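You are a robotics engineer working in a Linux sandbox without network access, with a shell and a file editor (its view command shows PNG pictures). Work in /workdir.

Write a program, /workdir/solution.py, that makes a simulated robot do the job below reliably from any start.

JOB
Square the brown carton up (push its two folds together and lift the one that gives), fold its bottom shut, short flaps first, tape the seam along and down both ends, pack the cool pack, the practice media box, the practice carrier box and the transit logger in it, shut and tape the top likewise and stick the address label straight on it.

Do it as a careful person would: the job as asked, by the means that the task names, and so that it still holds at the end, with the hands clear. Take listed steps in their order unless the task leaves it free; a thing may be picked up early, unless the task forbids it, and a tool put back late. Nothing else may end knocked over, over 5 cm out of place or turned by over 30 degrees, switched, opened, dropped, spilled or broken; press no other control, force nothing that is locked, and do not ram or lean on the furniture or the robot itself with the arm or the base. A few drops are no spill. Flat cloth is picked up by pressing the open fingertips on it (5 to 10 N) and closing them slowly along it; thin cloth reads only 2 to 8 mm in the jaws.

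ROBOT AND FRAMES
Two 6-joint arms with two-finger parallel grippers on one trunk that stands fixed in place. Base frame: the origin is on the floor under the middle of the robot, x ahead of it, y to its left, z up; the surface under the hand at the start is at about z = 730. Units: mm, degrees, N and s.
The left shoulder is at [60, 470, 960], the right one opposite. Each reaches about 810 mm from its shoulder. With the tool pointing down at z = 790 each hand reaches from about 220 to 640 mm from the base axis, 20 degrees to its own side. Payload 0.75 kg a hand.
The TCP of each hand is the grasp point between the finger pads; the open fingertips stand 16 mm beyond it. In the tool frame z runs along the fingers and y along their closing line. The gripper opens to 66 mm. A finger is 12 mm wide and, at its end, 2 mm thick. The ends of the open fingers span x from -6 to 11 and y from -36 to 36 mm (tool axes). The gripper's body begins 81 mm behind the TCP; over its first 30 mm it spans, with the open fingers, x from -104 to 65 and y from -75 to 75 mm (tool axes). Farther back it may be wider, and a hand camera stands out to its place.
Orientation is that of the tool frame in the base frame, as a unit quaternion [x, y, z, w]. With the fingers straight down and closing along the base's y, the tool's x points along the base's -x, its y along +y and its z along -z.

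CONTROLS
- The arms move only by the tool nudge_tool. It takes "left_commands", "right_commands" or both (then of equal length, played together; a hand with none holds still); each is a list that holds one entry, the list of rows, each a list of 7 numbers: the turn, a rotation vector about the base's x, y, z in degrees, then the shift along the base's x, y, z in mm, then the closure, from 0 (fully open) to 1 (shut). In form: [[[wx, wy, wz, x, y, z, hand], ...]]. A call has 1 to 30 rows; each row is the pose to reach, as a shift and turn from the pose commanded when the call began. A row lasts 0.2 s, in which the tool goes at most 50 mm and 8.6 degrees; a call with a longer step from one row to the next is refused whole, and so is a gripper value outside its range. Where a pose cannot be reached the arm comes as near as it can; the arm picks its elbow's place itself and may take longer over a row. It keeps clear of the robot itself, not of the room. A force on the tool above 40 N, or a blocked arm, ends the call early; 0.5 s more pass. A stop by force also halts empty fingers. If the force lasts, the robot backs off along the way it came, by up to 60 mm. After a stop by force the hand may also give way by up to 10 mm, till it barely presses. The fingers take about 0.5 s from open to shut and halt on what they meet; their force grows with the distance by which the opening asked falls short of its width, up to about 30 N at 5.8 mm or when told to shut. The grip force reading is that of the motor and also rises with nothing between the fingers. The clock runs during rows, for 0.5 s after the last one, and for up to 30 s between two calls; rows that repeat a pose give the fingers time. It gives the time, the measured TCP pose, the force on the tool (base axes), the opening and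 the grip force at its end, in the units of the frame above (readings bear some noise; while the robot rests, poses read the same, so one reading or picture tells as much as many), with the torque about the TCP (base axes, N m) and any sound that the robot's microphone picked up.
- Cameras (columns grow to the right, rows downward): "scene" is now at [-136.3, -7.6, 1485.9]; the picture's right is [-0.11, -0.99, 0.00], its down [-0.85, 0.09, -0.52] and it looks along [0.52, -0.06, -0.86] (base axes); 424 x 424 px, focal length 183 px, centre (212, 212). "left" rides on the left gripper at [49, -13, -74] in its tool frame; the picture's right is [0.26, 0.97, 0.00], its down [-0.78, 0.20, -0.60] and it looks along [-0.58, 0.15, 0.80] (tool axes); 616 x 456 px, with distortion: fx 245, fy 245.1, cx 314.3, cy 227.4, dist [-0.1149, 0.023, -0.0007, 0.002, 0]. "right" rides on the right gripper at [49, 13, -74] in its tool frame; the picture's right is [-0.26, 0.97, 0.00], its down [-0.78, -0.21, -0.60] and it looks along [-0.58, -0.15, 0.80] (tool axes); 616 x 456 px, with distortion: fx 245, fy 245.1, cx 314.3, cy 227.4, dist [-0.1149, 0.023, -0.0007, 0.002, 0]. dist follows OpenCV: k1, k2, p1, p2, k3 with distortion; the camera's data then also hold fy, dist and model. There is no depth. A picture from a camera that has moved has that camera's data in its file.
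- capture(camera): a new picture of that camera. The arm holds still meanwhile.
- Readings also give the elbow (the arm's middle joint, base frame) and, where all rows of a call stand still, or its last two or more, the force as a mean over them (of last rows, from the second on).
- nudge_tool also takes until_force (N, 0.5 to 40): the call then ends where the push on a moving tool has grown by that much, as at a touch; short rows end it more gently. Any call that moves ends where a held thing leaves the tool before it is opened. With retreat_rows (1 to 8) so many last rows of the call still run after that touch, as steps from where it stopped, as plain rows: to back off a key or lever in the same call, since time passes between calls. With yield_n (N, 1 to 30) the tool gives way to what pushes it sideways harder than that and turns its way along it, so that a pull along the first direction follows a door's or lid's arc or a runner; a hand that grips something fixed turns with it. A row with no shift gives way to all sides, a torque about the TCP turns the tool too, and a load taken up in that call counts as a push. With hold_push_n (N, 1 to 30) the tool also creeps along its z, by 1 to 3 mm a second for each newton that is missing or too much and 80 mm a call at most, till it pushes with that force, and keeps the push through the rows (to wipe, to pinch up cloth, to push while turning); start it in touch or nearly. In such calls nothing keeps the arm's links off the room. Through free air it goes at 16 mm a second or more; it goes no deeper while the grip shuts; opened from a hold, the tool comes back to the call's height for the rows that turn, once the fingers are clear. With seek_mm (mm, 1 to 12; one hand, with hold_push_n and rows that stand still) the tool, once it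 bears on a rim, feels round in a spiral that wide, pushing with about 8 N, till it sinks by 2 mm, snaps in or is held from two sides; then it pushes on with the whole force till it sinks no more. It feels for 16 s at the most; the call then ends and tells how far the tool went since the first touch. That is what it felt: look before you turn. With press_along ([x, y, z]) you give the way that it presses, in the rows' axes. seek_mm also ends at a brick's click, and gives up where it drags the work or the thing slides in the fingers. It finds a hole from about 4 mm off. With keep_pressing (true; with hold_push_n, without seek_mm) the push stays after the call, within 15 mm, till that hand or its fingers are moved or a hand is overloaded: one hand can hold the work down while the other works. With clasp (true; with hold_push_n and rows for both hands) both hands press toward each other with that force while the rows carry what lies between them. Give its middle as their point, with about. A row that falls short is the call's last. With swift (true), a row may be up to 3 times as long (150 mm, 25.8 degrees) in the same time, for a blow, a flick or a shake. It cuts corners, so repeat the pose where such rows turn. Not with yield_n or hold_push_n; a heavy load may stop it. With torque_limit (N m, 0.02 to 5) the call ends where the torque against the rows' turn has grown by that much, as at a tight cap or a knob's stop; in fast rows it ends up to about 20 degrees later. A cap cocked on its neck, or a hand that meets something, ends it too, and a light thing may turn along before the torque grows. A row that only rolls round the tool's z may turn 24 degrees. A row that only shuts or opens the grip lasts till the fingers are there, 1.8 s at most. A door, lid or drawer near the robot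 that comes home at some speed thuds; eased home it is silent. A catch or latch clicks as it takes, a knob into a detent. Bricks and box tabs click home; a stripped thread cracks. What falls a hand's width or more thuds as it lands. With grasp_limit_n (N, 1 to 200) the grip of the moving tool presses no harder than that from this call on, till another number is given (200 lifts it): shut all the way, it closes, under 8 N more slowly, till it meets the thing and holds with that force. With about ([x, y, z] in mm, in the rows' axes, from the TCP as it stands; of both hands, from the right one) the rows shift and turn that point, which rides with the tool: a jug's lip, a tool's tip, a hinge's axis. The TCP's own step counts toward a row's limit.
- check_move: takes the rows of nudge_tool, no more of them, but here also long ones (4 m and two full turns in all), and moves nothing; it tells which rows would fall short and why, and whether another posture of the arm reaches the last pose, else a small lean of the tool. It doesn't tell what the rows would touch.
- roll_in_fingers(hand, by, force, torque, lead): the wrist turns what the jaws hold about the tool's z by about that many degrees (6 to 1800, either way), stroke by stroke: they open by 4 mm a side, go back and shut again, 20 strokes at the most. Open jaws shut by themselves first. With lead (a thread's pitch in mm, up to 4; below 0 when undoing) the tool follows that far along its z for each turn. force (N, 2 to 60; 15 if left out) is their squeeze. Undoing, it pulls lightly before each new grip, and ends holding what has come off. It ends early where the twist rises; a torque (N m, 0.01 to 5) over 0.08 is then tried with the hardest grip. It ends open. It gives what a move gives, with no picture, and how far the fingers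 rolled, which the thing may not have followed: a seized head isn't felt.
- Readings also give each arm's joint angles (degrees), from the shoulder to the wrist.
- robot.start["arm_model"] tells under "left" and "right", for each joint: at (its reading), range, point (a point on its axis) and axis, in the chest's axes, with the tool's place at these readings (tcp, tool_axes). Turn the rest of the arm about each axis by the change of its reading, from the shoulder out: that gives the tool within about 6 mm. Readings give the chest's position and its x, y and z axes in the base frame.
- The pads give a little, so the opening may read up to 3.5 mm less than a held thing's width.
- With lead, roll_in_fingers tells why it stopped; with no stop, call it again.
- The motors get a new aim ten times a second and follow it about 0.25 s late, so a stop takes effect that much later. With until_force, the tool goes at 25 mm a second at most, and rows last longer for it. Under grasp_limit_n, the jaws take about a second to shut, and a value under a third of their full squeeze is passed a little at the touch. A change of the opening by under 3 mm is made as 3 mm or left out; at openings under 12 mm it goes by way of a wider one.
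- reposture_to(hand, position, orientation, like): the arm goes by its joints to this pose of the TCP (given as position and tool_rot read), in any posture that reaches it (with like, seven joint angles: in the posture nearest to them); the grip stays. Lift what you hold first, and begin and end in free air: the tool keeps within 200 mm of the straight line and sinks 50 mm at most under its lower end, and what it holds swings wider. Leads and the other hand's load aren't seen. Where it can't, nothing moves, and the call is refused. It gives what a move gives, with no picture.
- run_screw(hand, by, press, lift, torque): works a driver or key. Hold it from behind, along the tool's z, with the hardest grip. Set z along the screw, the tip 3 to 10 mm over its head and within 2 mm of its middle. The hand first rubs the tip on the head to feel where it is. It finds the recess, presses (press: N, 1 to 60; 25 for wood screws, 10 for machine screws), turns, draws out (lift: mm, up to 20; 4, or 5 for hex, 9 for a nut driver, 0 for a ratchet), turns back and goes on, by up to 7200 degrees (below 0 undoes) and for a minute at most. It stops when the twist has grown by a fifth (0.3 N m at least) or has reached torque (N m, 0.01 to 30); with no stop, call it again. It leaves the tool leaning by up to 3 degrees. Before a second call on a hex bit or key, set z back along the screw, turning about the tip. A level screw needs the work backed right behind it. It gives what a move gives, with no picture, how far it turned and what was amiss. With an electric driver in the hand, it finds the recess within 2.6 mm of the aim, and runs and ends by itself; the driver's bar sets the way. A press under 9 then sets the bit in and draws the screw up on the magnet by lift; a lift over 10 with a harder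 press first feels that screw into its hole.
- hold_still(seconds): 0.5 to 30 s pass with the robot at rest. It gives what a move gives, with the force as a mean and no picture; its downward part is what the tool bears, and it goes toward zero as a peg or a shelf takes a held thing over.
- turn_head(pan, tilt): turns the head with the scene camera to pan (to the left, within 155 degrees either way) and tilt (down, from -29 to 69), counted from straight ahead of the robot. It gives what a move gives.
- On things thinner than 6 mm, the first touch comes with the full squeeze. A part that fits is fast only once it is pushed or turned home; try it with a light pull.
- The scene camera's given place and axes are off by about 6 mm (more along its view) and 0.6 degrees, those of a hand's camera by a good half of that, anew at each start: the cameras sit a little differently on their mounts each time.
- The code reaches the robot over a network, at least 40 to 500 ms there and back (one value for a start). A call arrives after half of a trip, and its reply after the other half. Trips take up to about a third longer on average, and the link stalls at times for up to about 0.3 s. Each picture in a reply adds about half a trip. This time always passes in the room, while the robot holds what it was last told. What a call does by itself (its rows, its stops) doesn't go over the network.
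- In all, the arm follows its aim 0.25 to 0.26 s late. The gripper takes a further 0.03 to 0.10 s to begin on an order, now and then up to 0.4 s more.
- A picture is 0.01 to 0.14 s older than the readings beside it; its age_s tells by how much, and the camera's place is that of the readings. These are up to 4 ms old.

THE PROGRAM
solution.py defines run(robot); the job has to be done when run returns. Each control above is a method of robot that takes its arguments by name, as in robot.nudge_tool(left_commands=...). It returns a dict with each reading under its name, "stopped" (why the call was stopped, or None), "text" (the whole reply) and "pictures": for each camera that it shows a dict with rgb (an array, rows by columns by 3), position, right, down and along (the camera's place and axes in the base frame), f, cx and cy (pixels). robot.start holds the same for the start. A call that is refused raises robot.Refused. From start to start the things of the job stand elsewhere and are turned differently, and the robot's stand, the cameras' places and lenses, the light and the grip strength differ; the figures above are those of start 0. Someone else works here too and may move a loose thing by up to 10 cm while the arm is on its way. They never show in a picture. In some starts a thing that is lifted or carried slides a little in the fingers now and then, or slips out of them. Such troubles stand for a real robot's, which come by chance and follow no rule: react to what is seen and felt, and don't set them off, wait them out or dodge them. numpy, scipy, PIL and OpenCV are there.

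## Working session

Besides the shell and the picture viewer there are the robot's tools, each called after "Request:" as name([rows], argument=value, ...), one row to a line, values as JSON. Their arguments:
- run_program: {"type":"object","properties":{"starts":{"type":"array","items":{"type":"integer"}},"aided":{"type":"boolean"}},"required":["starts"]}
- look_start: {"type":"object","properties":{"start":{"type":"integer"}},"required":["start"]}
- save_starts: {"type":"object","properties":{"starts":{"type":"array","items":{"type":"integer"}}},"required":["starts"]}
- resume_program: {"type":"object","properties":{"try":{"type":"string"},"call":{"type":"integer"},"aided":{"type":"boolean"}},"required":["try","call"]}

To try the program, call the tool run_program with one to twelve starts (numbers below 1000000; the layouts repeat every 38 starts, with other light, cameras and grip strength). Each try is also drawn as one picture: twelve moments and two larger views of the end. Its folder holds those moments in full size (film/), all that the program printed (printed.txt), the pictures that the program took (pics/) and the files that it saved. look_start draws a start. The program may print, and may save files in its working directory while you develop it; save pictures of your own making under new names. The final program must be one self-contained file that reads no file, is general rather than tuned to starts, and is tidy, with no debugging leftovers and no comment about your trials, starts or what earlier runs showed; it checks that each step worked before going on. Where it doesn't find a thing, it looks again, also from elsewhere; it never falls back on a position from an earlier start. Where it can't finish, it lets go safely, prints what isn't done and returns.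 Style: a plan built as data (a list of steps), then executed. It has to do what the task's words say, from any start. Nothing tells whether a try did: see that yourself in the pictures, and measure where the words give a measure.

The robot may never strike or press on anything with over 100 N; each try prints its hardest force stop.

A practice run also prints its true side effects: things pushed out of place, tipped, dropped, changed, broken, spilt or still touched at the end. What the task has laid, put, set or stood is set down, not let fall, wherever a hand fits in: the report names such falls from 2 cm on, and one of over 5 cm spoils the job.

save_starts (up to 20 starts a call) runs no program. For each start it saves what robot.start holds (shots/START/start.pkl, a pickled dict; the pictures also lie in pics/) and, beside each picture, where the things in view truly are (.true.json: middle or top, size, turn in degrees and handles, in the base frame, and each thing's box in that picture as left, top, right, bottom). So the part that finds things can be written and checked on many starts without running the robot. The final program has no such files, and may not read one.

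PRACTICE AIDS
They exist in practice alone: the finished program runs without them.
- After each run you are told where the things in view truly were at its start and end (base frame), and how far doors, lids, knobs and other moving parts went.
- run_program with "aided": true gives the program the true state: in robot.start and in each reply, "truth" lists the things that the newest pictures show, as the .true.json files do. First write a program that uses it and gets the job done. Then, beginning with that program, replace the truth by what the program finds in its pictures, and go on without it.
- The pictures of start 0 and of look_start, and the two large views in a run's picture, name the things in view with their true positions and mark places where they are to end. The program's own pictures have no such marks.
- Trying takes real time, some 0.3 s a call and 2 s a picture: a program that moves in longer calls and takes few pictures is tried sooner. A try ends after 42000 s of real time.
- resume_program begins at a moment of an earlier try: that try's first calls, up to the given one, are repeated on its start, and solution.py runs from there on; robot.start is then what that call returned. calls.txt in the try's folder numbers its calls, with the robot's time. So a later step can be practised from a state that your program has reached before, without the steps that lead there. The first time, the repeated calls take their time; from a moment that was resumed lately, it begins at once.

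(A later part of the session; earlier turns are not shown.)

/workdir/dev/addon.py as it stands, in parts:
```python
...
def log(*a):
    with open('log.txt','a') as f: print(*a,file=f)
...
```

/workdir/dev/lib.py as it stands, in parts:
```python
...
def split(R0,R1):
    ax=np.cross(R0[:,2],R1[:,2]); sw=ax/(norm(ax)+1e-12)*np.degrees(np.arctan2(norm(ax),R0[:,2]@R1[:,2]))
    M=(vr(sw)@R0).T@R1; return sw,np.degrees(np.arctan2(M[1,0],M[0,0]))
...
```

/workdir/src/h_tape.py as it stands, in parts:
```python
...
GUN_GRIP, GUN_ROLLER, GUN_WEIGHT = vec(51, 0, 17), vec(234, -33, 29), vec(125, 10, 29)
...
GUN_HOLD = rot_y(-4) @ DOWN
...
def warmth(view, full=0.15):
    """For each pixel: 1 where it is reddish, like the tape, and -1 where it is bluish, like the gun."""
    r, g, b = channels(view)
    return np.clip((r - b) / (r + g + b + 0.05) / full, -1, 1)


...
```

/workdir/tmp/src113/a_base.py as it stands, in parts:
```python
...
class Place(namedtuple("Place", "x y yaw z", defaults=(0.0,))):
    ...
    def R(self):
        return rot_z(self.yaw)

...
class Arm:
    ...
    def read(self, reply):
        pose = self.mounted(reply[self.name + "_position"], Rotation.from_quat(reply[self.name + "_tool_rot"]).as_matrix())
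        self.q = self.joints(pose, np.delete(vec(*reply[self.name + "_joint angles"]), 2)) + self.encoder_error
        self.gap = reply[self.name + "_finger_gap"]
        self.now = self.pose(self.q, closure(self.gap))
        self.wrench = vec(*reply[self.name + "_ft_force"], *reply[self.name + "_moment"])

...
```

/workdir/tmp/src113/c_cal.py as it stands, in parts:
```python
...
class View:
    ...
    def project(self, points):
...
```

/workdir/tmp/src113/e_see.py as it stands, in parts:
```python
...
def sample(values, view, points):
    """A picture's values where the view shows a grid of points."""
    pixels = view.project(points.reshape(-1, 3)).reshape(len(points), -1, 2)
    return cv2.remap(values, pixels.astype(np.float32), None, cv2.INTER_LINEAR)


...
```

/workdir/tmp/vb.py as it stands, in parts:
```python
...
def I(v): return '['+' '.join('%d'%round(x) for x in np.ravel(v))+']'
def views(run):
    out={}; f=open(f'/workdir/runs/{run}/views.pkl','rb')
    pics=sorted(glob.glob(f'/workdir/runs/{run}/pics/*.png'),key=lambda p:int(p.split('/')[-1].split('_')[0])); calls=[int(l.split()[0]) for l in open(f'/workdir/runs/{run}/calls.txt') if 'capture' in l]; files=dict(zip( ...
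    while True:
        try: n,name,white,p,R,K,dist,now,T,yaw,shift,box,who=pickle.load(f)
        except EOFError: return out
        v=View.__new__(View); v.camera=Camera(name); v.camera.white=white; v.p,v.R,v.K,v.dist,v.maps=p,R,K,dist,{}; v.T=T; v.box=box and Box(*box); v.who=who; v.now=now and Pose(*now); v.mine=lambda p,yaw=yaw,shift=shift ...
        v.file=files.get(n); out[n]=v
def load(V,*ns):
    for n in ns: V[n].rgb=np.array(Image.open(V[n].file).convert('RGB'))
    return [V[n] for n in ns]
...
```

```bash
cd /workdir && cat src/d_rig.py
```

```text
# ---------------------------------------------------------------- the robot

ROOM = Place(0, 0, 0)
TABLE_TOP = Block(ROOM, (0, -999, -99), (999, 999, 0))
STAND_PLATE = Block(ROOM, (-999, -595, 30), (180, 595, 103))


class Rig:
    """Moves the arms and takes pictures. A station is a dict that gives a Pose for each arm that is to move."""

    def __init__(self, robot):
        self.robot = robot
        self.left, self.right = self.arms = Arm("left"), Arm("right")
        self.cameras = {arm: Camera(arm.name, arm) for arm in self.arms}
        self.cameras["scene"] = Camera("scene")
        self.heard = ""
        self.reply = None
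        self.read(robot.start)
        for arm in self.arms:
            arm.find_aim()
            arm.start_afresh(OPEN)

    def read(self, reply):
        self.reply = reply
        self.heard += "".join(f" {value}" for key, value in reply.items() if "sound" in key or "heard" in key)
        for arm in self.arms:
            arm.read(reply)

    def look(self, *cameras):
        cameras = [self.cameras[key] for key in cameras]
        return [View(camera, self.robot.capture(camera=camera.name)["pictures"][camera.name]) for camera in cameras]

    def play(self, track, **options):
        """Send a track (for each row, each arm's aim and closure) to the robot."""
        while track:
            origin = {arm: arm.pose(arm.aim) for arm in track[0]}
            last, rows, sent = dict(origin), {arm: [] for arm in origin}, []
            while track and len(sent) < 30:
                poses = {arm: arm.pose(*order) for arm, order in track[0].items()}
                if any(norm(pose.p - last[arm].p) > 49 or norm(turn_of(pose.R @ last[arm].R.T)) > 8.4
                       for arm, pose in poses.items()):
                    track.insert(0, {arm: ((arm.aim + aim) / 2, grip) for arm, (aim, grip) in track[0].items()})
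                    continue
                for arm, pose in poses.items():
                    row = (*turn_of(pose.R @ origin[arm].R.T), *(pose.p - origin[arm].p), pose.grip)
                    rows[arm].append([float(value) for value in row])
                    arm.aim = track[0][arm][0]
                last = poses
                sent.append(track.pop(0))
            self.read(self.robot.nudge_tool(**{arm.name + "_commands": [rows[arm]] for arm in rows}, **options))
            stopped = self.reply["stopped"] or ""
            if stopped or "short by" in self.reply["text"]:
                self.read(self.robot.hold_still(seconds=0.5))
                for arm in self.arms:
                    arm.find_aim()
                losers = [arm for arm in self.arms if len(arm.carried) and f"{arm.name} hand): the held thing left" in stopped]
                for arm in losers:
                    arm.load, arm.carried = NO_LOAD
                done = np.argmin([sum(norm(aim - arm.aim) for arm, (aim, _) in row.items()) for row in sent])
                lack = max(norm(arm.pose(aim).p - arm.pose(arm.aim).p) for arm, (aim, _) in sent[done].items())
                if "the held thing left" in stopped and not losers:
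                    track = sent[done:] + track
                elif lack < 15 and not stopped:
                    track = sent[done + 1:] + track
                else:
                    for arm in self.arms:
                        arm.start_afresh(arm.goal.grip)
                    kind = Overload if "force" in stopped and not losers else Trouble
                    raise kind(stopped.split(";")[0].split(" (the")[0] or "a pose was out of reach")

    def move(self, *stations, speed=30.0, turn=6.0, hold=0, **options):
        """Go through the stations on straight lines, at speed mm and turn degrees a row at the most."""
        arms = [arm for arm in self.arms if any(arm in station for station in stations)]
        track = []
        for station in stations:
            legs = {arm: (arm.goal, station.get(arm, arm.goal)) for arm in arms}
            turns = {arm: turn_of(b.R @ a.R.T) for arm, (a, b) in legs.items()}
            rows = max(max(norm(b.p - a.p + 1.2 * (b.force - a.force)) / speed, norm(turns[arm]) / turn)
                       for arm, (a, b) in legs.items())
            for share in np.linspace(0, 1, int(rows + 0.999) + 1 + (rows < 0.001))[1:]:
                track.append({})
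                for arm, (a, b) in legs.items():
                    pose = Pose(a.p + (b.p - a.p) * share, rotation(turns[arm] * share) @ a.R,
                                a.grip if b.grip is None else b.grip, a.force + (b.force - a.force) * share,
                                b.lever if b.force.any() else a.lever)
                    track[-1][arm] = arm.command(arm.joints(pose, arm.goal_q), pose)
        self.play(track + track[-1:] * hold, **options)

    def settle(self, *arms, within=2.0, tries=3):
        """Take up what the soft joints have left of the last move. For hands in free air only."""
        for _ in range(tries):
            row = {}
            for arm in arms:
                if arm.miss() > within:
                    miss = np.clip(arm.goal_q - arm.q, -2, 2)
                    miss *= abs(miss) > 0.07
                    arm.bias = np.clip(arm.bias + miss, -2, 2)
                    arm.slack = np.where(miss * arm.slack < 0, 0.6 * np.sign(miss), arm.slack)
                    row[arm] = arm.command(arm.goal_q, arm.goal)
            if not row:
                return
            self.play([row])

    def ease(self, arm):
        """Stop pressing, and stay put."""
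        arm.start_afresh(arm.goal.grip)
        arm.slack = np.zeros(6)
        self.move({arm: arm.goal})

    def bear_down(self, arm):
        """Press harder till the hand is as low as it should be. Gives what it still lacks."""
        for _ in range(3):
            lack = arm.now.p[2] - arm.goal.p[2]
            if lack > 3.5:
                self.move({arm: arm.goal._replace(force=arm.goal.force - Z * min(0.5 * lack, 2.5))})
        return arm.now.p[2] - arm.goal.p[2]

    def route(self, arm, end, obstacles):
        """A way through joint space to end that keeps the hand off the obstacles and off the other hand."""
        other = self.arms[arm is self.left]
        other_hand = other.surface(other.goal)[::5]

        def clearance(q):
            points = arm.surface(arm.pose(q))
            between = np.linalg.norm(points[::5, None] - other_hand, axis=2).min() - 45
            gaps = between, STAND_PLATE.gap(points) - 25, *(block.gap(points) for block in [TABLE_TOP, *obstacles])
            return np.minimum(gaps, 30)

        def raised(q, by):
            return q - vec(0, by, 0, 0, 0, 0)

        def worst(way):
            return min((clearance(q) - enough).min()
                       for a, b in zip(way, way[1:]) for q in np.linspace(a, b, int(abs(a - b).max() / 7) + 3))

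        start = arm.goal_q
        enough = np.minimum(clearance(start), clearance(end)) - 3
        rated = []
        for first, last in ((0, 0), (0, 12), (12, 0), (12, 12), (0, 25), (25, 0), (25, 25), (40, 40)):
            way = [start, raised(start, first), raised(end, last), end]
            rated.append((worst(way), way))
            if rated[-1][0] >= 0:
                break
        return max(rated, key=lambda entry: entry[0])[1]

    def travel(self, station, obstacles, speed=42.0, turn=7.5):
        """Go to a station through joint space, round the obstacles."""
        ways = {}
        for arm, pose in station.items():
            way = self.route(arm, arm.joints(pose), obstacles)
            way = np.vstack([np.linspace(a, b, 25) for a, b in zip(way, way[1:])])
            poses = [arm.pose(q) for q in way]
            steps = [max(norm(a.p - b.p) / speed, norm(turn_of(a.R @ b.R.T)) / turn, abs(change).max() / 10, 1e-6)
                     for a, b, change in zip(poses, poses[1:], np.diff(way, axis=0))]
            ways[arm] = way, np.cumsum([0, *steps])
            arm.bias = arm.bias * 0.5
        rows = int(max(marks[-1] for _, marks in ways.values())) + 2
        pace = np.cumsum([min(1, 0.35 * min(row + 1, rows + 1 - row)) for row in range(rows + 1)])
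        track = [{} for _ in pace]
        for arm, (way, marks) in ways.items():
            grip = arm.goal.grip if station[arm].grip is None else station[arm].grip
            for row, share in zip(track, pace / pace[-1]):
                q = vec(*(np.interp(share * marks[-1], marks, joint) for joint in way.T))
                row[arm] = arm.command(q, arm.pose(q, grip))
        self.play(track)
        for arm in station:
            arm.refine_aim()
```

```bash
cd /workdir && for s in 119 122 153 168 169 56; do echo "-- $s"; grep -A2 "STOP\|slid in" runs/115_start$s/log.txt | cut -c1-200 | grep -v "^!! stopped" | head -8; done; grep -B8 "slid in" runs/115_start*/log.txt | cut -c1-220 | head -40
```

```text
-- 119
  STOP 38 stopped in row 5 (left hand): the held thing left the tool; the commanded pose is now the measured one
40 51 m let_go:2129 l[338 262 87]e[1 1 1]g23 r[361 -478 252]e[0 0 -2]  
--
!! the tape gun has slid in the fingers
274 374 m let_go:2129 l[-3 66 12]e[1 -2 10]b[1 -4 8 0 -3 -1] r[33 -155 263]e[0 0 1]g19  roller[3 -152 54] 
275 375 m let_go:2130 l[-3 81 30]e[-1 1 -2]b[1 -4 8 0 -3 -1] r[7 -154 276]e[0 1 6]g19  roller[-21 -150 67] 
--
  STOP 315 stopped in row 12 (right hand): the force on the tool passed its limit at 40 N (the readings are from after the stop); the commanded pose is now the measured one
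-- 122
  STOP 57 stopped in row 5 (left hand): the held thing left the tool; the commanded pose is now the measured one
59 96 m let_go:2129 l[485 130 81]e[-4 -2 1]g12 r[364 -474 250]e[0 -1 -1]  
--
  STOP 255 stopped in row 12 (right hand): the force on the tool passed its limit at 40 N (the readings are from after the stop); the commanded pose is now the measured one
257 411 m let_go:2129 l[-3 66 6]e[0 -1 2] r[-121 -208 -176]e[3 -2 1]g50  
--
  STOP 289 stopped in row 12 (right hand): the force on the tool passed its limit at 41 N (the readings are from after the stop); the commanded pose is now the measured one
291 468 m let_go:2129 l[3 69 6]e[0 0 1] r[-112 -219 -177]e[-1 -5 0]g48  
-- 153
  STOP 234 stopped in row 12 (right hand): the force on the tool passed its limit at 40 N (the readings are from after the stop); the commanded pose is now the measured one
236 426 m let_go:2129 l[-2 69 7]e[0 -1 2] r[-140 -210 -177]e[2 0 1]g50  
--
!! the tape gun has slid in the fingers
282 523 m let_go:2129 l[3 71 11]e[1 -2 8] r[33 -158 264]e[0 1 1]g19  roller[2 -147 52] 
283 525 m let_go:2130 l[5 85 30]e[2 0 -2] r[8 -160 276]e[0 -1 6]g19  roller[-21 -147 65] 
-- 168
  STOP 224 stopped in row 11 (right hand): the force on the tool passed its limit at 41 N (the readings are from after the stop); the commanded pose is now the measured one
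226 325 m let_go:2129 l[2 70 11]e[1 -1 4] r[-204 -292 -174]e[2 1 1]g50  
--
  STOP 259 stopped in row 10 (right hand): the force on the tool passed its limit at 40 N (the readings are from after the stop); the commanded pose is now the measured one
261 375 m let_go:2129 l[0 71 8]e[0 -1 2] r[-200 -296 -173]e[1 1 1]g49  
-- 169
  STOP 278 stopped in row 10 (right hand): the force on the tool passed its limit at 40 N (the readings are from after the stop); the commanded pose is now the measured one
280 415 m let_go:2129 l[-5 66 11]e[0 -1 2] r[-99 -320 -172]e[4 1 1]g50  
--
  STOP 314 stopped in row 10 (right hand): the force on the tool passed its limit at 41 N (the readings are from after the stop); the commanded pose is now the measured one
316 469 m let_go:2129 l[0 69 11]e[0 0 2] r[-101 -318 -172]e[3 2 1]g50  
-- 56
  STOP 197 stopped in row 12 (right hand): the force on the tool passed its limit at 41 N (the readings are from after the stop); the commanded pose is now the measured one
199 267 m let_go:2129 l[-1 68 7]e[0 0 0] r[-115 -190 -174]e[3 0 2]g49  
--
  STOP 233 stopped in row 12 (right hand): the force on the tool passed its limit at 41 N (the readings are from after the stop); the commanded pose is now the measured one
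235 315 m let_go:2129 l[-2 66 7]e[0 0 1] r[-108 -208 -175]e[-1 -4 0]g49  
runs/115_start119/log.txt-263 345 m take_gun:1806 l[396 -54 178]e[-2 0 0]F[-3 5 22]b[1 -4 8 0 -3 -1] r[381 -358 -2]e[0 -3 0]g20  
runs/115_start119/log.txt-  gun [-3.8  2.5] [0 8 12] T[13 1 16 -4 -1]
runs/115_start119/log.txt-266 355 m take_gun:1810 l[397 -54 178]e[-2 0 0]F[-2 4 22]b[1 -4 8 0 -3 -1] r[186 -353 271]e[0 0 2]g19  roller[-217 -200 -61] 
runs/115_start119/log.txt-268 363 t take_gun:1811 l[397 -54 178]e[-2 0 0]F[-2 3 22]b[1 -4 8 0 -3 -1] r[314 -487 532]e[-1 -1 3]g19  roller[-51 -295 316] 
runs/115_start119/log.txt-270 371 t tape_seam:1932 l[-4 68 2]e[-2 1 0]b[1 -4 8 0 -3 -1] r[31 -154 261]e[0 -1 4]g19  roller[3 -150 74] 
runs/115_start119/log.txt-272 372 m withdraw:1755 l[-4 68 2]e[-2 1 0]b[1 -4 8 0 -3 -1] r[32 -155 262]e[1 -2 1]g19  roller[1 -153 53] 
runs/115_start119/log.txt-273 373 m withdraw:1756 l[-4 68 2]e[-2 1 0]b[1 -4 8 0 -3 -1] r[32 -155 261]e[1 -2 1]g19  roller[1 -153 53] 
runs/115_start119/log.txt-273 373 s withdraw:1757 l[-4 68 2]e[-2 1 0]b[1 -4 8 0 -3 -1] r[32 -155 261]e[1 -2 1]g19  roller[1 -153 53] 
runs/115_start119/log.txt:!! the tape gun has slid in the fingers
--
runs/115_start153/log.txt-271 490 m take_gun:1806 l[398 -50 179]e[2 0 0]F[-6 8 23] r[375 -368 -1]e[1 0 0]g20  
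runs/115_start153/log.txt-  gun [-5.   0.5] [-1 2 16] T[5 1 14 -3 -1]
runs/115_start153/log.txt-274 501 m take_gun:1810 l[398 -50 179]e[2 0 0]F[-5 7 23] r[186 -383 273]e[-1 -2 4]g19  roller[-226 -234 -56] 
runs/115_start153/log.txt-276 510 t take_gun:1811 l[398 -50 179]e[2 0 0]F[-6 6 21] r[318 -491 531]e[-1 0 2]g19  roller[-44 -292 321] 
runs/115_start153/log.txt-278 519 t tape_seam:1932 l[1 73 2]e[2 0 1]F[-5 6 21] r[31 -160 262]e[0 -1 5]g19  roller[3 -150 74] 
runs/115_start153/log.txt-280 521 m withdraw:1755 l[1 73 2]e[2 0 1]F[-4 5 22] r[32 -159 262]e[1 0 1]g19  roller[1 -150 51] 
runs/115_start153/log.txt-281 522 m withdraw:1756 l[1 73 2]e[2 0 1]F[-5 6 21] r[33 -159 262]e[1 0 1]g19  roller[1 -150 51] 
runs/115_start153/log.txt-281 522 s withdraw:1757 l[1 73 2]e[2 0 1]F[-5 6 21] r[33 -159 262]e[1 0 1]g19  roller[1 -150 51] 
runs/115_start153/log.txt:!! the tape gun has slid in the fingers
```

```bash
cd /workdir && grep -h -B1 "^  gun " runs/11[34]_start*/log.txt | grep -A1 "take_gun" | grep -v "^--" | paste - - | sed -E 's/.* r(\[[^]]*\]e\[[^]]*\])(F\[[^]]*\])?(b\[[^]]*\])?(g[0-9]+).*T(\[.*\])/\1 \4 \5/' | awk '{print}' | cut -c1-70 | paste - - | head -40; ls runs/114_start119 | head; grep -n "GUN = \|GUN_HUB" -A8 src/e_see.py | head -40
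```

```text
[386 -356 -2]e[0 0 0] g20 [9 1 15 0 -1]	[393 -359 -1]e[0 -1 0] g20 [9 2 14 0 -1]
[397 -355 0]e[-1 0 0] g21 [9 1 14 -1 -2]	[388 -357 -2]e[0 -1 0] g20 [10 2 15 0 -1]
[399 -352 -2]e[0 0 0] g20 [10 2 15 0 0]	[395 -358 -1]e[-2 -1 0] g20 [11 1 14 -1 0]
[448 -360 1]e[0 1 0] g20 [3 0 12 0 0]	[448 -360 1]e[-1 0 0] g20 [3 1 12 0 -1]
[375 -369 0]e[0 0 0] g20 [7 0 14 0 1]	[382 -365 0]e[1 0 1] g20 [4 1 12 0 0]
[382 -369 0]e[0 0 0] g20 [5 0 14 0 0]	[382 -368 0]e[-1 -1 0] g20 [8 1 13 -1 0]
[384 -369 -1]e[0 -1 0] g20 [9 1 14 0 -1]	[381 -365 -1]e[-1 0 0] g20 [10 1 14 -1 0]
[375 -366 0]e[1 0 1] g20 [6 1 13 0 0]	[403 -449 3]e[0 0 0] g20 [1 -1 11 0 0]
[404 -447 3]e[0 1 0] g20 [2 -1 10 0 -1]	[404 -462 2]e[1 0 1] g20 [1 1 11 0 0]
[410 -463 2]e[1 1 1] g20 [1 1 11 0 0]	[389 -356 -1]e[1 1 1] g20 [5 1 14 0 -1]
[390 -355 -2]e[0 0 1] g20 [9 1 15 -1 0]	[389 -357 1]e[0 0 0] g20 [8 1 12 0 0]
[399 -356 2]e[1 0 1] g20 [1 1 11 0 0]	[399 -388 2]e[0 0 0] g20 [4 0 11 0 -1]
[400 -390 1]e[-1 0 0] g20 [6 0 12 -1 0]	[392 -421 0]e[0 0 0] g20 [7 -1 13 0 0]
[395 -425 0]e[0 0 0] g20 [6 0 13 0 -1]	[356 -465 3]e[0 1 0] g20 [2 0 10 0 0]
[358 -466 3]e[0 0 0] g20 [3 1 10 0 0]	[450 -447 5]e[0 1 1] g20 [1 -2 8 0 0]
[453 -449 5]e[0 0 0] g20 [1 -1 8 0 1]	[395 -335 0]e[0 0 0] g20 [5 1 13 0 0]
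[394 -335 0]e[0 0 0] g20 [8 0 13 0 -1]	
calls.txt
ck1.pkl
ck10.pkl
ck11.pkl
ck12.pkl
ck13.pkl
ck14.pkl
ck15.pkl
ck16.pkl
ck17.pkl
247:GUN_HUB = 126, 26.5, 55
248:GUN = Thing("tape gun", [Part("shiny blue", 1, disc(*GUN_HUB, 36)), Part("blue", 1, cuboid(-59, 64, -9, 9, 16, 43))],
249-            [((-62, -11, 0), (70, 11, 45)), ((70, -28, 0), (178, 80, 58)), ((178, -56, 0), (244, 25, 56))],
250-            (-720, -100), range(-56, 57, 8))
251-LABEL = Thing("address label",
252-              [Part("blue", 2, rectangle(41, 57, -38, 38, 76), due=0.7), Part("print", 0.5, rectangle(-48, -30, -24, 24, 76), due=0.7),
253-               Part("light", 0.5, np.vstack([rectangle(-25, 41, -38, 38, 76), rectangle(-25, 82, 38, 58, 76),
254-                                             rectangle(-25, 82, -58, -38, 76), rectangle(60, 82, -38, 38, 76)]), 3)],
255-              [((-34, -60, 0), (85, 60, 75))], (-860, -300), range(-60, 61, 10))
256-FLAT = Thing("flat carton", [Part("brown", 1, np.vstack([cuboid(-124, 124, -257, -38, 3, 11), cuboid(-122, 122, -38, 108, 2, 7)]))],
```

```bash
cd /workdir && cat src/f_job.py
```

```text
# ---------------------------------------------------------------- what is known, and keeping it up to date

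LEAFLET_ZONE = Block(ROOM, (665, -420, 0), (999, 330, 275))
CALIBRATION_POSTURES = (((55, 10, 60, 5, 80, 45), (50, -10, 60, -20, 85, 95)),
                        ((50, -10, 125, -40, 45, -20), (60, -5, 140, -95, 70, 45)),
                        ((35, 5, 70, 0, 65, -10), (55, 0, 130, -65, 60, 60)),
                        ((15, -20, 125, 45, 35, -10), (40, 15, 70, -20, 45, 55)),
                        ((-10, -20, 110, 70, 80, 15), (10, -15, 80, 0, 70, 25)),
                        ((-5, 5, 60, 55, 105, 20), (10, -25, 120, 55, 70, 20)))
LOOKOUTS = {"left": (((330, 380, 1080), (430, 280, 740)), ((400, 290, 1100), (470, 110, 740)), ((380, 520, 1060), (400, 450, 740))),
            "right": (((330, -470, 1080), (420, -440, 760)), ((400, -380, 1100), (450, -260, 740)), ((360, -620, 1060), (380, -580, 780)))}


class Job:
    """The robot, and where the things are."""

    def __init__(self, robot):
        self.rig = Rig(robot)
        self.places = {}
        self.box = None
        self.held = {}  # for each arm that holds something, how to put it down again
        self.moved_aside = set()
        self.attempt = 0
        self.slant = 26.5  # at which the end walls of the half opened carton are thought to stand
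        self.taped = False  # whether tape holds the upper flaps shut
        self.gun_fell = False
        self.heap = 0  # how much higher than planned things may lie in the carton
        self.flat_spot = self.folding_spot = self.table_edge = self.gun_home = self.gun = None

    def obstacles(self, but=None):
        blocks = [block for thing, place in self.places.items() if thing is not but for block in thing.blocks(place)]
        return [LEAFLET_ZONE, *blocks] + ([self.box.block()] if self.box else [])

    def travel(self, station, **pace):
        self.rig.travel(station, self.obstacles(), **pace)

    def park(self, *arms, lookout=0):
        poses = {arm: camera_at(arm, *np.array(LOOKOUTS[arm.name][lookout]), Y * arm.side) for arm in arms}
        self.travel({arm: pose.gripping(SHUT if arm in self.held else OPEN) for arm, pose in poses.items()})

    def find(self, thing, *arms, retreat=()):
        """Look for a thing from where the hands are and, if need be, from elsewhere."""
        for lookout in (None, 1, 2, 0):
            if lookout == 1:
                self.rig.move(*retreat, speed=20)
            if lookout is not None:
                self.park(*arms, lookout=lookout)
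            place = locate(thing, self.rig.look("scene", *arms), self.places.get(thing))
            if place:
                self.places[thing] = place
                return place
        raise Trouble(f"the {thing.name} is not to be seen")

    def see_box(self, **steps):
        box, agreement = self.box.fitted(self.rig.look("scene", *(arm for arm in self.rig.arms if arm not in self.held)), **steps)
        if agreement < 0.78:
            raise Trouble("the carton does not stand as it should")
        self.box = box
        return box

    def approach(self, thing, *stations, within=2.0, **steps):
        """Go up to a thing (None is the opened carton) by way of stations, each a function of the thing's place.

        The thing is looked at from each station. If it has been moved, the hands go back and begin anew.
        """
        for leeway in range(0, 15, 3):
            trail = []
            for station in stations:
                before = self.places[thing] if thing else self.box
                poses = station(before)
                if trail:
                    self.rig.move(poses, speed=20 if len(trail) == 1 else 10)
                else:
                    self.travel(poses)
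                now = self.find(thing, *poses, retreat=trail[::-1]) if thing else self.see_box(**steps)
                there = all(norm(arm.goal.p - pose.p) < 20 for arm, pose in poses.items())
                if not there or Place(*now[:3]).distance(Place(*before[:3])) > (12 if trail else 25) + leeway:
                    break
                if trail:
                    if any(arm.miss() > 12 for arm in poses):
                        raise Trouble("something is in the hands' way")
                    self.rig.settle(*poses, within=within, tries=2)
                trail.append(poses)
            else:
                return now
            if there:
                self.rig.move(*trail[::-1], speed=20)
        raise Trouble("things keep moving")


def survey(job):
    rig = job.rig
    views = rig.look(*rig.arms)
    for postures in CALIBRATION_POSTURES:
        rig.travel({arm: arm.pose(vec(*q), OPEN) for arm, q in zip(rig.arms, postures)}, [])
        views += rig.look(*rig.arms)
    half_view = bearing(200, rig.robot.start["pictures"]["scene"]["f"])
    rig.read(rig.robot.turn_head(pan=-5, tilt=float(71 - half_view)))  # the lens resolves best near its edge
    job.park(*rig.arms)
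    views += rig.look("scene", *rig.arms)
    if calibrate(list(rig.cameras.values()), views) > 0.6:
        raise Trouble("the cameras do not agree")
    for arm in rig.arms:
        arm.read(rig.reply)
        arm.start_afresh(OPEN)
    for view in views[-3:]:
        view.camera.white = table_colour(view)
    for thing, arm in [(FLAT, rig.left), (GUN, rig.right), (LABEL, rig.right), *((item, rig.left) for item in ITEMS)]:
        job.places[thing] = locate(thing, [view for view in views[-3:] if view.camera.arm in (arm, None)]) or job.find(thing, arm)
    choose_spots(job)


def choose_spots(job):
    job.gun_home = job.places[GUN]
    roll = job.gun_home.world(GUN_HUB)
    job.flat_spot = Place(390, max(roll[1] + 363, -45), 0)
    job.folding_spot = Place(365, max(job.flat_spot.y - 25, -40), 3)
    job.table_edge = max(job.places[item].y + item.width / 2 for item in ITEMS) + 35


# ---------------------------------------------------------------- handling the things to pack

Grasp = namedtuple("Grasp", "turn lean offset")  # about the vertical, about the closing line, and along the item


def hand_on(item, place, grasp, roll=0.0):
    R = rot_y(roll) @ rot_x(-grasp.lean) @ rot_z(-90) @ DOWN
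    point = (-FINGER * R[0, 2], grasp.offset, min(max(item.height, 22), 32))
    return place._replace(yaw=place.yaw + grasp.turn).pose(point, R, grip=closure(item.width + 18))


def easiest(job, item, choices):
    """Of pairs of place and grasp, the one that leaves the left hand most room: that room, the pair, the hand's pose."""
    arm, blocks, rated = job.rig.left, job.obstacles(but=item), []
    for (place, grasp), roll in itertools.product(choices, (0, 12, -12)):
        pose = hand_on(item, place, grasp, roll)
        points = hand_points(pose.grip) @ pose.R.T + pose.p
        reach = min(min(arm.margin(q), q[4] - 14) for q in (arm.joints(pose), arm.joints(pose.shifted(Z * 75)))) - 3
        room = min(8, reach, STAND_PLATE.gap(points) - 28, *(block.gap(points) + 3 for block in blocks))
        rated.append((room - 0.3 * abs(roll) - 0.05 * abs(grasp.lean) + 0.01 * reach, room, place, grasp, pose))
    return max(rated, key=lambda entry: entry[0])[1:]


def draw_apart(job, item, grasps):
    """If no finger would get between an item and its neighbour, draw it away with the fingertips on its top."""
    rig, arm = job.rig, job.rig.left
    for other in [other for other in ITEMS if other in job.places and other is not item]:
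        with contextlib.suppress(Trouble):
            job.find(other, arm)
    start, blocks = job.find(item, arm), job.obstacles(but=item)

    def room(place):
        flanks = place.world(skin((-30, -item.width / 2, 5), (30, item.width / 2, 5)))
        return min(16, *(min(block.gap(flanks), block.gap(footprint(item, place)) + 12) for block in blocks))

    def hand(place, lift=0.0, force=ZERO):
        pose = easiest(job, item, [(start, grasp) for grasp in grasps])[3]
        return {arm: place.tip(Z * (item.height + lift), place.R.T @ pose.R, force, closure(20))}

    shifts = [way * vec(*cos_sin(angle), 0) for way in (18, 28) for angle in range(0, 360, 30)]
    shift, end = max(((shift, Place(*start.world(shift)[:2], start.yaw)) for shift in shifts), key=lambda pair: room(pair[1]))
    if room(start) < min(9, room(end) - 4):
        job.travel(hand(start, 60))
        rig.move(hand(start, 15), speed=15)
        rig.move(hand(start, force=Z * -3), hand(end, force=unit(shift) - Z * 3), speed=5)
        rig.move(hand(end, 60), speed=15)
        job.places[item] = end


def pick(job, item, grasps):
    """Take an item off the table with the left hand. Gives the grasp used."""
    rig, arm = job.rig, job.rig.left
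    first = grasp = None

    def above(place):
        nonlocal first, grasp
        _, first, grasp, pose = easiest(job, item, [(place, choice) for choice in grasps])
        return {arm: pose.shifted(Z * 75)}

    def lower(by):
        return lambda place: {arm: easiest(job, item, [(place.aligned(first), grasp)])[3].shifted(Z * by)}

    if job.attempt:
        draw_apart(job, item, grasps)
    place = job.approach(item, above, lower(32), lower(0))
    pose = arm.goal
    rig.move({arm: pose.gripping(SHUT)}, hold=4, grasp_limit_n=10)
    check_hold(arm, item)
    del job.places[item]
    job.held[arm] = item, place, pose
    arm.carried = (place.world(corners(*item.bulk[0])) - pose.p) @ pose.R
    arm.load = (1.0, ZERO)
    rig.move({arm: arm.goal.shifted(Z * 75)}, speed=15)
    check_hold(arm, item)
    return grasp


def check_hold(arm, item):
    if not -6 < arm.gap - item.width < 4:
        raise Trouble(f"the {item.name} is not squarely in the fingers")


def set_down(job, arm, place, pose):
    """Lower what the hand holds onto its place from just above the pose, let go and rise."""
    rig = job.rig
    rig.move({arm: pose.shifted(Z * 14).gripping(SHUT)}, speed=14)
    rig.settle(arm, tries=2)
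    with contextlib.suppress(Overload):
        rig.move({arm: pose.gripping(SHUT)}, speed=5)
    job.places[job.held.pop(arm)[0]] = place
    arm.load, arm.carried = NO_LOAD
    rig.move({arm: arm.goal.gripping(pose.grip)}, hold=2, grasp_limit_n=200)
    rig.move({arm: pose.shifted(Z * 75)}, speed=18)


def footprint(item, place):
    return place.world(skin(*item.bulk[0], pitch=25))


def move_aside(job, item, keep_clear):
    """Put an item on a free and handy part of the table."""
    others = job.obstacles(but=item)

    def room(place):
        points = footprint(item, place)
        gaps = [min(block.gap(points) for block in others) - 18, min(block.gap(points) for block in keep_clear),
                job.table_edge - points[:, 1].max(), points[:, 0].min() - 270]
        return min(*gaps, 20) + 0.1 * min(gaps[0], 40) - 0.01 * abs(place.x - 420)

    spots = itertools.product(range(310, 571, 20), range(230, int(job.table_edge), 15), (0, 45, 90, 135))
    spots = sorted(itertools.starmap(Place, spots), key=room)[-4:]
    grasp = pick(job, item, [Grasp(turn, lean, 0) for turn in (90, -90) for lean in (0, 15, -15, 30, -30)])
    _, spot, _, pose = easiest(job, item, [(spot._replace(yaw=spot.yaw + turn), grasp) for spot in spots for turn in (0, 180)])
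    job.travel({job.rig.left: pose.shifted(Z * 65).gripping(SHUT)}, speed=30)
    check_hold(job.rig.left, item)
    set_down(job, job.rig.left, spot, pose)
    job.moved_aside.add(item)


def working_room(job):
    """Where the carton and the left hand need to be."""
    y = job.flat_spot.y
    return [Block(ROOM, (0, -300, -50), (540, max(y + 175, 200), 300)), Block(ROOM, (0, -300, 28), (500, y + 310, 300)),
            Block(ROOM, (305, -300, 16), (420, job.folding_spot.y + 275, 300))]


def clear_room(job):
    keep_clear = working_room(job) + [Block(place, (-135, -258, -50), (135, 120, 99)) for place in sliding_way(job)[1:]]
    for item in sorted(ITEMS, key=lambda item: -item.height):
        depth = -min(block.gap(footprint(item, job.places[item])) for block in keep_clear)
        if depth > (25 if item in job.moved_aside else 4):
            move_aside(job, item, keep_clear)


def pack(job, item, y, floor, lean, offset):
    """Put an item into the carton, y along it and floor above the table."""
    rig, arm = job.rig, job.rig.left
    grasps = [Grasp(turn, lean, offset) for turn in (90, -90)]
    if job.attempt and (job.box.holds(job.places[item], 22) or job.box.holds(job.find(item, arm))):
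        del job.places[item]
        job.heap = 14
        return
    floor += job.heap
    if easiest(job, item, [(job.places[item], grasp) for grasp in grasps])[0] < 0:
        move_aside(job, item, working_room(job)[:1])
    pick(job, item, grasps)

    def berth(box):
        return Place(*box.middle.world((0, y, 0))[:2], box.yaw, floor)

    def inside(box, lift=0.0, tip=0.0):
        pose = hand_on(item, berth(box), Grasp(0, lean + tip, offset))
        return pose.shifted(Z * lift).gripping(SHUT) if lift else pose

    over = 222 - floor
    box = job.approach(None, lambda box: {arm: inside(box, over, 12)}, near=8, far=8)
    check_hold(arm, item)
    rig.move({arm: inside(box, over - 45, 4)}, speed=20)
    rig.settle(arm)
    rig.move({arm: inside(box, 60)}, speed=20)
    pose = inside(box)
    set_down(job, arm, berth(box), pose)
    rig.move({arm: inside(box, over - 45, 4).gripping(pose.grip)}, {arm: inside(box, over, 12).gripping(pose.grip)})
    del job.places[item]
```

```bash
cd /workdir && cat > tmp/oh.py <<'E'
import re,glob,sys
for d in sorted(sum([glob.glob(f'runs/{r}_start*') for r in sys.argv[1:]],[])):
    L=open(d+'/log.txt').read().split('\n')
    out=[]
    for i,l in enumerate(L):
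        if l.startswith('  gun ') and 'take_gun' in L[i-1]:
            seq=[]
            for k in range(i,min(i+160,len(L))):
                if L[k].startswith('==') or (k>i+12 and 'take_gun' in L[k]): break
                if L[k].startswith('  gun ') and 'T[' in L[k]:
                    seq.append(L[k].split('T[')[1].split()[0])
            out.append(' '.join(seq[:4])+' .. '+' '.join(seq[-2:]))
    print(d[5:],' | '.join(out))
E
python3 tmp/oh.py 113 114; diff tmp/src113/h_tape.py src/h_tape.py | grep "^<" | cut -c1-170
```

```text
113_start119 
113_start122 
113_start155 
113_start159 
113_start161 
113_start163 
113_start165 
113_start167 
113_start168 
113_start169 
113_start56 
113_start95 
114_start119 9 10 14 13 .. 12 17 | 9 7 15 .. 7 15 | 9 9 16 15 .. 10 10 | 10 9 13 12 .. 14 19 | 10 9 11 11 .. 15 18 | 11 11 15 14 .. 17 21
114_start152 3 5 7 7 .. 3 8 | 3 6 5 5 .. 2 6
114_start153 7 12 11 .. 12 11 | 4 4 7 7 .. 4 10 | 5 3 12 .. 3 12 | 8 6 18 .. 6 18 | 9 8 19 .. 8 19 | 10 10 21 .. 10 21 | 6 4 8 7 .. 11 15
114_start154 1 3 3 3 .. 2 2 | 2 3 4 4 .. 2 4
114_start156 1 4 7 6 .. 3 7 | 1 3 3 3 .. 1 5
114_start157 5 5 8 7 .. 6 6 | 9 7 10 9 .. 8 9
114_start160 8 9 10 9 .. 7 12 | 1 3 2 2 .. 0 5
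114_start162 4 10 12 12 .. 10 14 | 6 10 11 10 .. 8 11
114_start167 7 8 10 10 .. 10 11 | 6 7 8 8 .. 6 7
114_start168 2 5 8 7 .. 3 9 | 3 4 7 6 .. 3 8
114_start169 1 6 10 8 .. 7 14 | 1 5 6 5 .. 1 8
114_start170 5 7 8 8 .. 6 9 | 8 11 11 10 .. 8 11
< TAPING_SPOT = Place(398, -120, 19.5)
< GUN_GRIP, GUN_ROLLER, GUN_WEIGHT = vec(45, 0, 17), vec(234, -33, 29), vec(125, 10, 29)
< FIRST_YAW = 17  # the most with which the wrist gets the gun to the first end
< HEADINGS = (-118, -100, -25, 60, 88, 108, 119), (-5, 3, -5, -15, -24, -32, -38)  # places along the seam, and the gun's lean
<         self.laid = LANDING
<             if self.arm.joints(self.at(WALL + 6, -14, -62)[self.arm])[2] > ELBOW_KINK + LAST_BEND:
<         return max((xs[np.cumsum(along).argmin()] - 66) / 2.2, -5)
<         slips = np.mgrid[-24:22, -12:12:0.5].reshape(2, -1).T
<         guess, level = slips[(roll - hub).argmax()] + self.hub_error, colours(view)[2]
<         yaw = np.interp(y, (-115, -90, 85, 112), yaws) if heading is None else self.skew
<         R = rot_z(yaw) @ frame(-X, (0, s, -c)) @ righting @ GUN_HOLD
<         return taken + self.lay(self.at(2 - WALL, -9, force=(push, 0)), self.at(2 - WALL, -5, force=(8, 0)), speed=4) > 1
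<             if self.lay(self.at(y, np.clip(z, 6, 20), force=(1.5, -9)), speed=5, turn=2):
<         self.roll(108)
<         self.rig.move(self.at(WALL + 6, -14, -62), speed=4, turn=2)
<             taken += self.lay(self.at(y - 2, z, -64, (-push, 0)), speed=1.8, turn=1.2)
<         stroke = (self.at(y - 3, z - height - depth, -62, (-push - 0.5 - attempt / 2, -1)) for depth in (28, 56))
<         return foot.pose(GUN_GRIP * (1, 1, c) + Z * 204 * s, rot_y(angle) @ GUN_HOLD, allowance, grip=SHUT)
< def grip_gun(job, place, pose):
<     job.rig.move({arm: arm.goal.gripping(SHUT)}, hold=3)
<     def hand(place, lift=0.0):
<         return {arm: place.pose(GUN_GRIP + Z * lift, GUN_HOLD, grip=closure(38))}
<     pose = arm.goal.shifted(Z * -5)
<     rig.move({arm: pose._replace(force=Z * -3.5)}, speed=3, hold=1)  # the fingertips feel the table
<     grip_gun(job, place, pose)
<     grip_gun(job, home, pose)
<     spots = [(views, y, 0) for y in range(-102, 103, 12)]
<     spots += [([view], side * HALF_LENGTH, -depth) for view, side in zip(views[1:], (1, -1)) for depth in (12, 22, 32, 40)]
<         if gun.overhang > 16:
<         rig.move(gun.at(-WALL - 3, 10, force=(3, 1)), gun.at(-WALL, 26), speed=5)
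<         gun.insist(gun.along_the_top, 92)
```

```bash
cd /workdir && cat tmp/vb.py; cat dev/gs.py; cat dev/addon.py | sed -n 1,140p
```

```text
import glob,pickle,sys
from PIL import Image
for f in sorted(glob.glob('/workdir/src/[a-z]_*.py')): exec(compile(open(f).read(),f,'exec'))
np.set_printoptions(precision=1,suppress=True,linewidth=200)
def I(v): return '['+' '.join('%d'%round(x) for x in np.ravel(v))+']'
def views(run):
    out={}; f=open(f'/workdir/runs/{run}/views.pkl','rb')
    pics=sorted(glob.glob(f'/workdir/runs/{run}/pics/*.png'),key=lambda p:int(p.split('/')[-1].split('_')[0])); calls=[int(l.split()[0]) for l in open(f'/workdir/runs/{run}/calls.txt') if 'capture' in l]; files=dict(zip(calls[::-1],pics[::-1]))
    while True:
        try: n,name,white,p,R,K,dist,now,T,yaw,shift,box,who=pickle.load(f)
        except EOFError: return out
        v=View.__new__(View); v.camera=Camera(name); v.camera.white=white; v.p,v.R,v.K,v.dist,v.maps=p,R,K,dist,{}; v.T=T; v.box=box and Box(*box); v.who=who; v.now=now and Pose(*now); v.mine=lambda p,yaw=yaw,shift=shift:np.asarray(p,float)@rot_z(yaw).T+shift
        v.file=files.get(n); out[n]=v
def load(V,*ns):
    for n in ns: V[n].rgb=np.array(Image.open(V[n].file).convert('RGB'))
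    return [V[n] for n in ns]
def draw(vs,faces,out='/workdir/tmp/m.png',scale=1):
    ims=[]
    for v in vs:
        im=v.rgb.copy()
        for F,col in zip(faces,[(255,0,0),(0,255,0),(0,0,255)]):
            for face in outline(F,8): cv2.polylines(im,[(v.project(face)*16).astype(np.int32)],True,col,1,cv2.LINE_AA,4)
        if v.camera.name!='scene': im=im[::-1,::-1]
        ims.append(np.pad(im,((0,456-len(im)),(0,0),(0,0))))
    Image.fromarray(cv2.resize(np.hstack(ims),None,fx=scale,fy=scale,interpolation=cv2.INTER_AREA)).save(out)
import glob,re,sys
from collections import defaultdict
import numpy as np
T=defaultdict(list)
for r in sys.argv[1:]:
  for f in sorted(glob.glob('/workdir/runs/%s_start*/log.txt'%r)):
    L=open(f).read().split('\n'); last=''
    for i,l in enumerate(L):
        m=re.match(r'(\d+) \d+ [mst] ([a-z_]+):(\d+)',l)
        if m: last=m[2]; n=m[1]
        t=re.match(r'  gun \[(.*?)\].*T\[(.*)\]',l)
        if t:
            e=list(map(float,t[1].split())); tr=list(map(float,t[2].split()))
            T[last].append((*e,*tr,f.split('/')[-2]+':'+n))
for k,v in T.items():
    A=np.array([x[:7] for x in v]); d=A[:,:2]-A[:,5:7]
    print(k,len(A),'err mean',d.mean(0).round(1),'sd',d.std(0).round(1),'true range',A[:,5:7].min(0),A[:,5:7].max(0))
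    for x,dd in zip(v,d):
        if abs(dd-np.median(d,0)).max()>4.5: print('   ',x)


# ======== DEV ADD-ON
import pickle,time,sys,base64,zlib
np.set_printoptions(precision=1,suppress=True,linewidth=220,legacy='1.21')
def I(v): return '['+' '.join('%d'%round(x) for x in np.ravel(v))+']'
def log(*a):
    with open('log.txt','a') as f: print(*a,file=f)
def caller():
    f=sys._getframe(2)
    while f.f_code.co_name in('travel','approach','park','<lambda>','wrapped','move','settle','find','see_box','lay','<dictcomp>','<listcomp>'): f=f.f_back
    return f.f_code.co_name,f.f_lineno
def true_box(T):
    th=[180-t['now'] if 'back' in n else t['now'] for n,t in T.items() if n.endswith('wall')]; th=th[0] if th else 90
    c,s=cos_sin(th); M={'front':vec(0,75*c,-75*s-1.75),'back':vec(0,-75*c,75*s+1.75),'left':vec(0,110+1.75*s,1.75*c),'right':vec(0,-110-1.75*s,-1.75*c)}; A=[];B=[]
    for n,t in T.items():
        w=n.split()
        if n=='brown carton': A.append(M['front']); B.append(t['centre'])
        elif w[-1]=='wall': A.append(M[w[2]]); B.append(t['centre'])
        elif w[-1]=='flap': A.append(M[w[2]]+X*(1 if w[3]=='top' else -1)*(50.75 if w[2] in('front','back') else 47)); B.append(t['pivot'])
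    if len(A)<3: return '?'
    A=np.array(A);B=SPY.mine(np.array(B,float)); R=Rotation.align_vectors(B-B.mean(0),A-A.mean(0))[0].as_matrix(); O=B.mean(0)-R@A.mean(0)-Z*TABLE
    fl=' '.join(''.join(w[0] for w in n.split()[2:4])+'%d'%t['now'] for n,t in sorted(T.items(),key=lambda a:a[0].split()[::-1]) if 'flap' in n and abs(t['now'])>2.5)
    yaw=bearing(-R[0,1],R[1,1]); u=rot_z(-yaw)@R[:,0]
    return f"T{I((*O[:2],yaw,O[2]))} p{bearing(-u[2],u[0]):.0f} r{R[2,1]*57.3:.0f} s{th-90:.0f} {fl}"
def true_place(thing,T,raw=False):
    n={GUN:'blue tape gun',FLAT:'brown carton'}.get(thing,thing.name); t=T.get(n)
    if not t: return None
    p=vec(*(t['handles'][0] if thing is GUN else t['centre'])); yaw=t['yaw']+90*(thing in(LABEL,FLAT))
    return p if raw else vec(*SPY.mine(p)[:2],yaw+SPY.yaw,p[2]-TABLE,t['tilt'])
class Spy:
    def __init__(s,robot): s.r=robot; s.start=robot.start; s.Refused=robot.Refused; s.n=0; s.T={}; s.all={}; s.yaw=0; s.shift=ZERO; s.clock=0
    def mine(s,p): return p@rot_z(s.yaw).T+s.shift
    def __getattr__(s,name):
        def call(**k):
            s.n+=1; o=getattr(s.r,name)(**k)
            if name=='capture': s.T.update({t['name']:t for t in o.get('truth',[])}); s.all.update(s.T)
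            else: s.T={}; s.clock=o.get('clock',0)
            if o.get('stopped'): log('  STOP',s.n,o['stopped'][:400])
            for l in o['text'].splitlines():
                if 'short' in l: log('  SHORT',s.n,l[:10],l[50:170])
            return o
        return call
def note(rig,kind):
    fn,line=caller(); job=JOB; F=job.box.rim if job.box and not job.box.pitch and fn not in('pick','take_gun') else job.places.get(FLAT,ROOM) if fn in('buckle','slide_flat') else ROOM
    heard=rig.heard[HEARD[0]:] if len(rig.heard)>=HEARD[0] else rig.heard; HEARD[0]=len(rig.heard); n=SPY.n; extra=''
    if fn in WATCH and kind=='m':
        SPY.capture(camera='scene'); extra=true_box(SPY.T)
        for a,h in job.held.items():
            t=true_place(h[0],SPY.T); extra+=' held'+I(t) if t is not None else ''
            if h[0] is GUN and t is not None:
                t=SPY.T['blue tape gun']; o,c=(SPY.mine(vec(*p)) for p in (t['handles'][0],t['centre'])); G=a.now.R@GUN_HOLD.T; w=np.degrees(np.cross(unit((93,17.5,0)),unit((c-o)@G)))
                extra='R'+I(job.box.lid.local(c+G@rotation(w)@vec(141,-50.5,0)))+'w'+I(w[1:])+' '+extra
    if GUNS and job.held.get(rig.right,[0])[0] is GUN and job.box: extra='roller'+I(GUNS[-1].roller())+' '+extra
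    log(n,'%.0f'%SPY.clock,kind,f'{fn}:{line}',*[a.name[0]+I(F.local(a.now.tip))+'e'+I((a.now.tip-a.goal.tip)@F.R)+('g%.0f'%a.gap if a.gap<64 else '')+('F'+I(a.wrench[:3]) if norm(a.wrench[:3])>22 else '')+('b'+I(a.bias*10) if abs(a.bias[1:3]).max()>.6 else '') for a in rig.arms],heard.strip(),extra)
def wrap(cls,name,after):
    f=getattr(cls,name)
    def wrapped(s,*a,**k):
        r=f(s,*a,**k); after(s,r,*a); return r
    setattr(cls,name,wrapped)
HEARD=[0]; GUNS=[]; JOB=SPY=None
wrap(Rig,'move',lambda s,r,*a:note(s,'m')); wrap(Rig,'travel',lambda s,r,*a:note(s,'t')); wrap(Rig,'settle',lambda s,r,*a:note(s,'s'))
wrap(Job,'find',lambda s,r,t,*a:log('  find',t.name,I(r[:3]),*['T'+I(p) for p in [true_place(t,SPY.T)] if p is not None]))
wrap(Box,'fitted',lambda s,r,*a:log('  box',I(r[0][:4]),'s%.0f'%r[0].shear,I(r[0][6:10]),'%.2f'%r[1],true_box(SPY.T)))
wrap(HeldGun,'__init__',lambda s,r,*a:GUNS.append(s))
def gun_truth(s,r,*a):
    t=SPY.T.get('blue tape gun'); out=''
    if t:
        o,c=(GUN_HOLD@s.arm.now.R.T@(SPY.mine(vec(*p))-s.arm.now.p) for p in (t['handles'][0],t['centre'])); w=np.degrees(np.cross(unit((93,17.5,0)),unit(c-o))); out='T'+I((*(o+rotation(w)@vec(46,0,0)),*w[1:]))
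    log('  gun',vec(*r),I(GUN_HOLD@s.in_tool(GUN_ROLLER,r)-GUN_ROLLER+GUN_GRIP),out)
wrap(HeldGun,'seen_slip',gun_truth)
_lab=see_label
def see_label(job):
    g=label_spot(job.box)
    try: r=_lab(job); log('  label',r); return r
    finally: t=true_place(LABEL,SPY.T); t is None or log('   true',I(g.local(vec(*t[:2],t[3]+TABLE))),'%.1f'%(t[2]-g.yaw),t[4])
_bare=bare_spots
def bare_spots(*a): r=_bare(*a); log('  bare',r); return r
def keep(rig,views,*a):
    with open('views.pkl','ab') as f:
        for k,v in enumerate(views): pickle.dump((SPY.n-len(views)+1+k,v.camera.name,v.camera.white,v.p,v.R,v.K,v.dist,v.camera.arm and tuple(v.camera.arm.now),dict(SPY.T),SPY.yaw,SPY.shift,JOB.box and tuple(JOB.box),caller()),f)
wrap(Rig,'look',keep)
THINGS={t.name:t for t in (*ITEMS,GUN,LABEL,FLAT)}
def flat(o):
    if isinstance(o,Thing): return ('thing',o.name)
    if isinstance(o,Arm): return ('arm',o.name)
    if isinstance(o,dict): return ('dict',[(flat(k),flat(v)) for k,v in o.items()])
    if isinstance(o,(tuple,list,set)): return (type(o).__name__,[flat(x) for x in o])
    return ('raw',o)
def grow(o):
    k,v=o
    if k=='raw': return v
    if k=='thing': return THINGS[v]
    if k=='arm': return getattr(JOB.rig,v)
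    if k=='dict': return {grow(a):grow(b) for a,b in v}
    v=[grow(x) for x in v]; return {'tuple':tuple,'list':list,'set':set}[k](v) if k in('tuple','list','set') else globals()[k](*v)
def holders(): return [JOB,*JOB.rig.arms,*JOB.rig.cameras.values()]
def run(robot):
    global JOB,SPY
    SPY=Spy(robot); JOB=job=Job(SPY); t0=time.time(); first=0
    if STATE:
        name,SPY.n,SPY.yaw,SPY.shift,state=pickle.loads(zlib.decompress(base64.b64decode(STATE))); first=[s.name for s in PLAN].index(FIRST or name)
        for h,d in zip(holders(),state): vars(h).update(grow(d))
    for i,step in list(enumerate(PLAN+[Step('end',None)]))[first:]:
        if i>first:
            job.rig.read(SPY.hold_still(seconds=.5))
            pickle.dump((step.name,SPY.n,SPY.yaw,SPY.shift,[flat({k:v for k,v in vars(h).items() if k not in('rig','gun')}) for h in holders()]),open(f'ck{i}.pkl','wb'))
        log('==',i,step.name,'call',SPY.n,'clock %.0f'%SPY.clock,time.strftime('%T'))
        if i>LAST or not step.action: break
        def action(*a):
            try: return step.action(*a)
            except Trouble as t: log('!!',t); raise
            except Exception: import traceback; log('!!',traceback.format_exc()); raise
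        if not perform(job,step._replace(action=action,tries=min(step.tries,TRIES))): print('GAVE UP at',i); break
        if i==0 and SPY.all:
            P=[(true_place(t,SPY.all,1),p) for t,p in job.places.items()]; A=np.array([a[:2] for a,p in P if a is not None]); B=np.array([p[:2] for a,p in P if a is not None]); a,b=A-A.mean(0),B-B.mean(0)
            SPY.yaw=bearing((a[:,0]*b[:,1]-a[:,1]*b[:,0]).sum(),(a*b).sum()); SPY.shift=vec(*B.mean(0),0)-rot_z(SPY.yaw)@vec(*A.mean(0),0)
            log('frame',SPY.yaw,SPY.shift,*[t.name[-11:]+I(p[:3])+I(p[:2]-true_place(t,SPY.all)[:2]) for t,p in job.places.items() if true_place(t,SPY.all) is not None])
```

```bash
cd /workdir && cat > tmp/ov.py <<'E'
exec(open('/workdir/tmp/vb.py').read())
ims=[]
for run in ('115_start153','115_start119','114_start153','113_start119'):
    V=views(run)
    for n,v in V.items():
        if v.who[0]=='seen_overhang':
            load(V,n)
            xs=np.arange(30,150); vals=warmth(v)
            P=lambda x:(np.array([(x,y,43) for y in (-2,1,4)])-GUN_GRIP)@GUN_HOLD@v.now.R.T+v.now.p
            along=np.array([sample(vals,v,P(x)[None]).mean() for x in xs])
            print(run,n,xs[np.cumsum(along).argmin()],I(along[::6]*10))
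            im=v.rgb.copy()
            for x in range(30,150,10): cv2.circle(im,tuple(int(c) for c in v.project(P(x))[1]),2,(255,255,0) if x!=60 else (255,0,0),-1)
            ims.append(im[::-1,::-1][0:330,120:500]); break
Image.fromarray(np.hstack(ims)).save('tmp/m.png')
E
python3 tmp/ov.py
```

```text
115_start153 279 112 [-10 -10 -10 -10 -10 -10 -10 -10 -10 -10 -10 -10 -10 -10 8 10 10 10 10 10]
115_start119 271 107 [-10 -10 -10 -10 -10 -10 -10 -10 -10 -10 -10 -10 -10 2 10 10 10 10 10 10]
114_start153 272 82 [-10 -10 -10 -9 -5 -5 -5 -5 -4 9 10 10 10 8 2 4 4 0 0 0]
113_start119 240 82 [-10 -10 -10 -10 -10 -10 -10 -10 -10 8 10 10 10 10 10 7 6 1 -4 -4]
```

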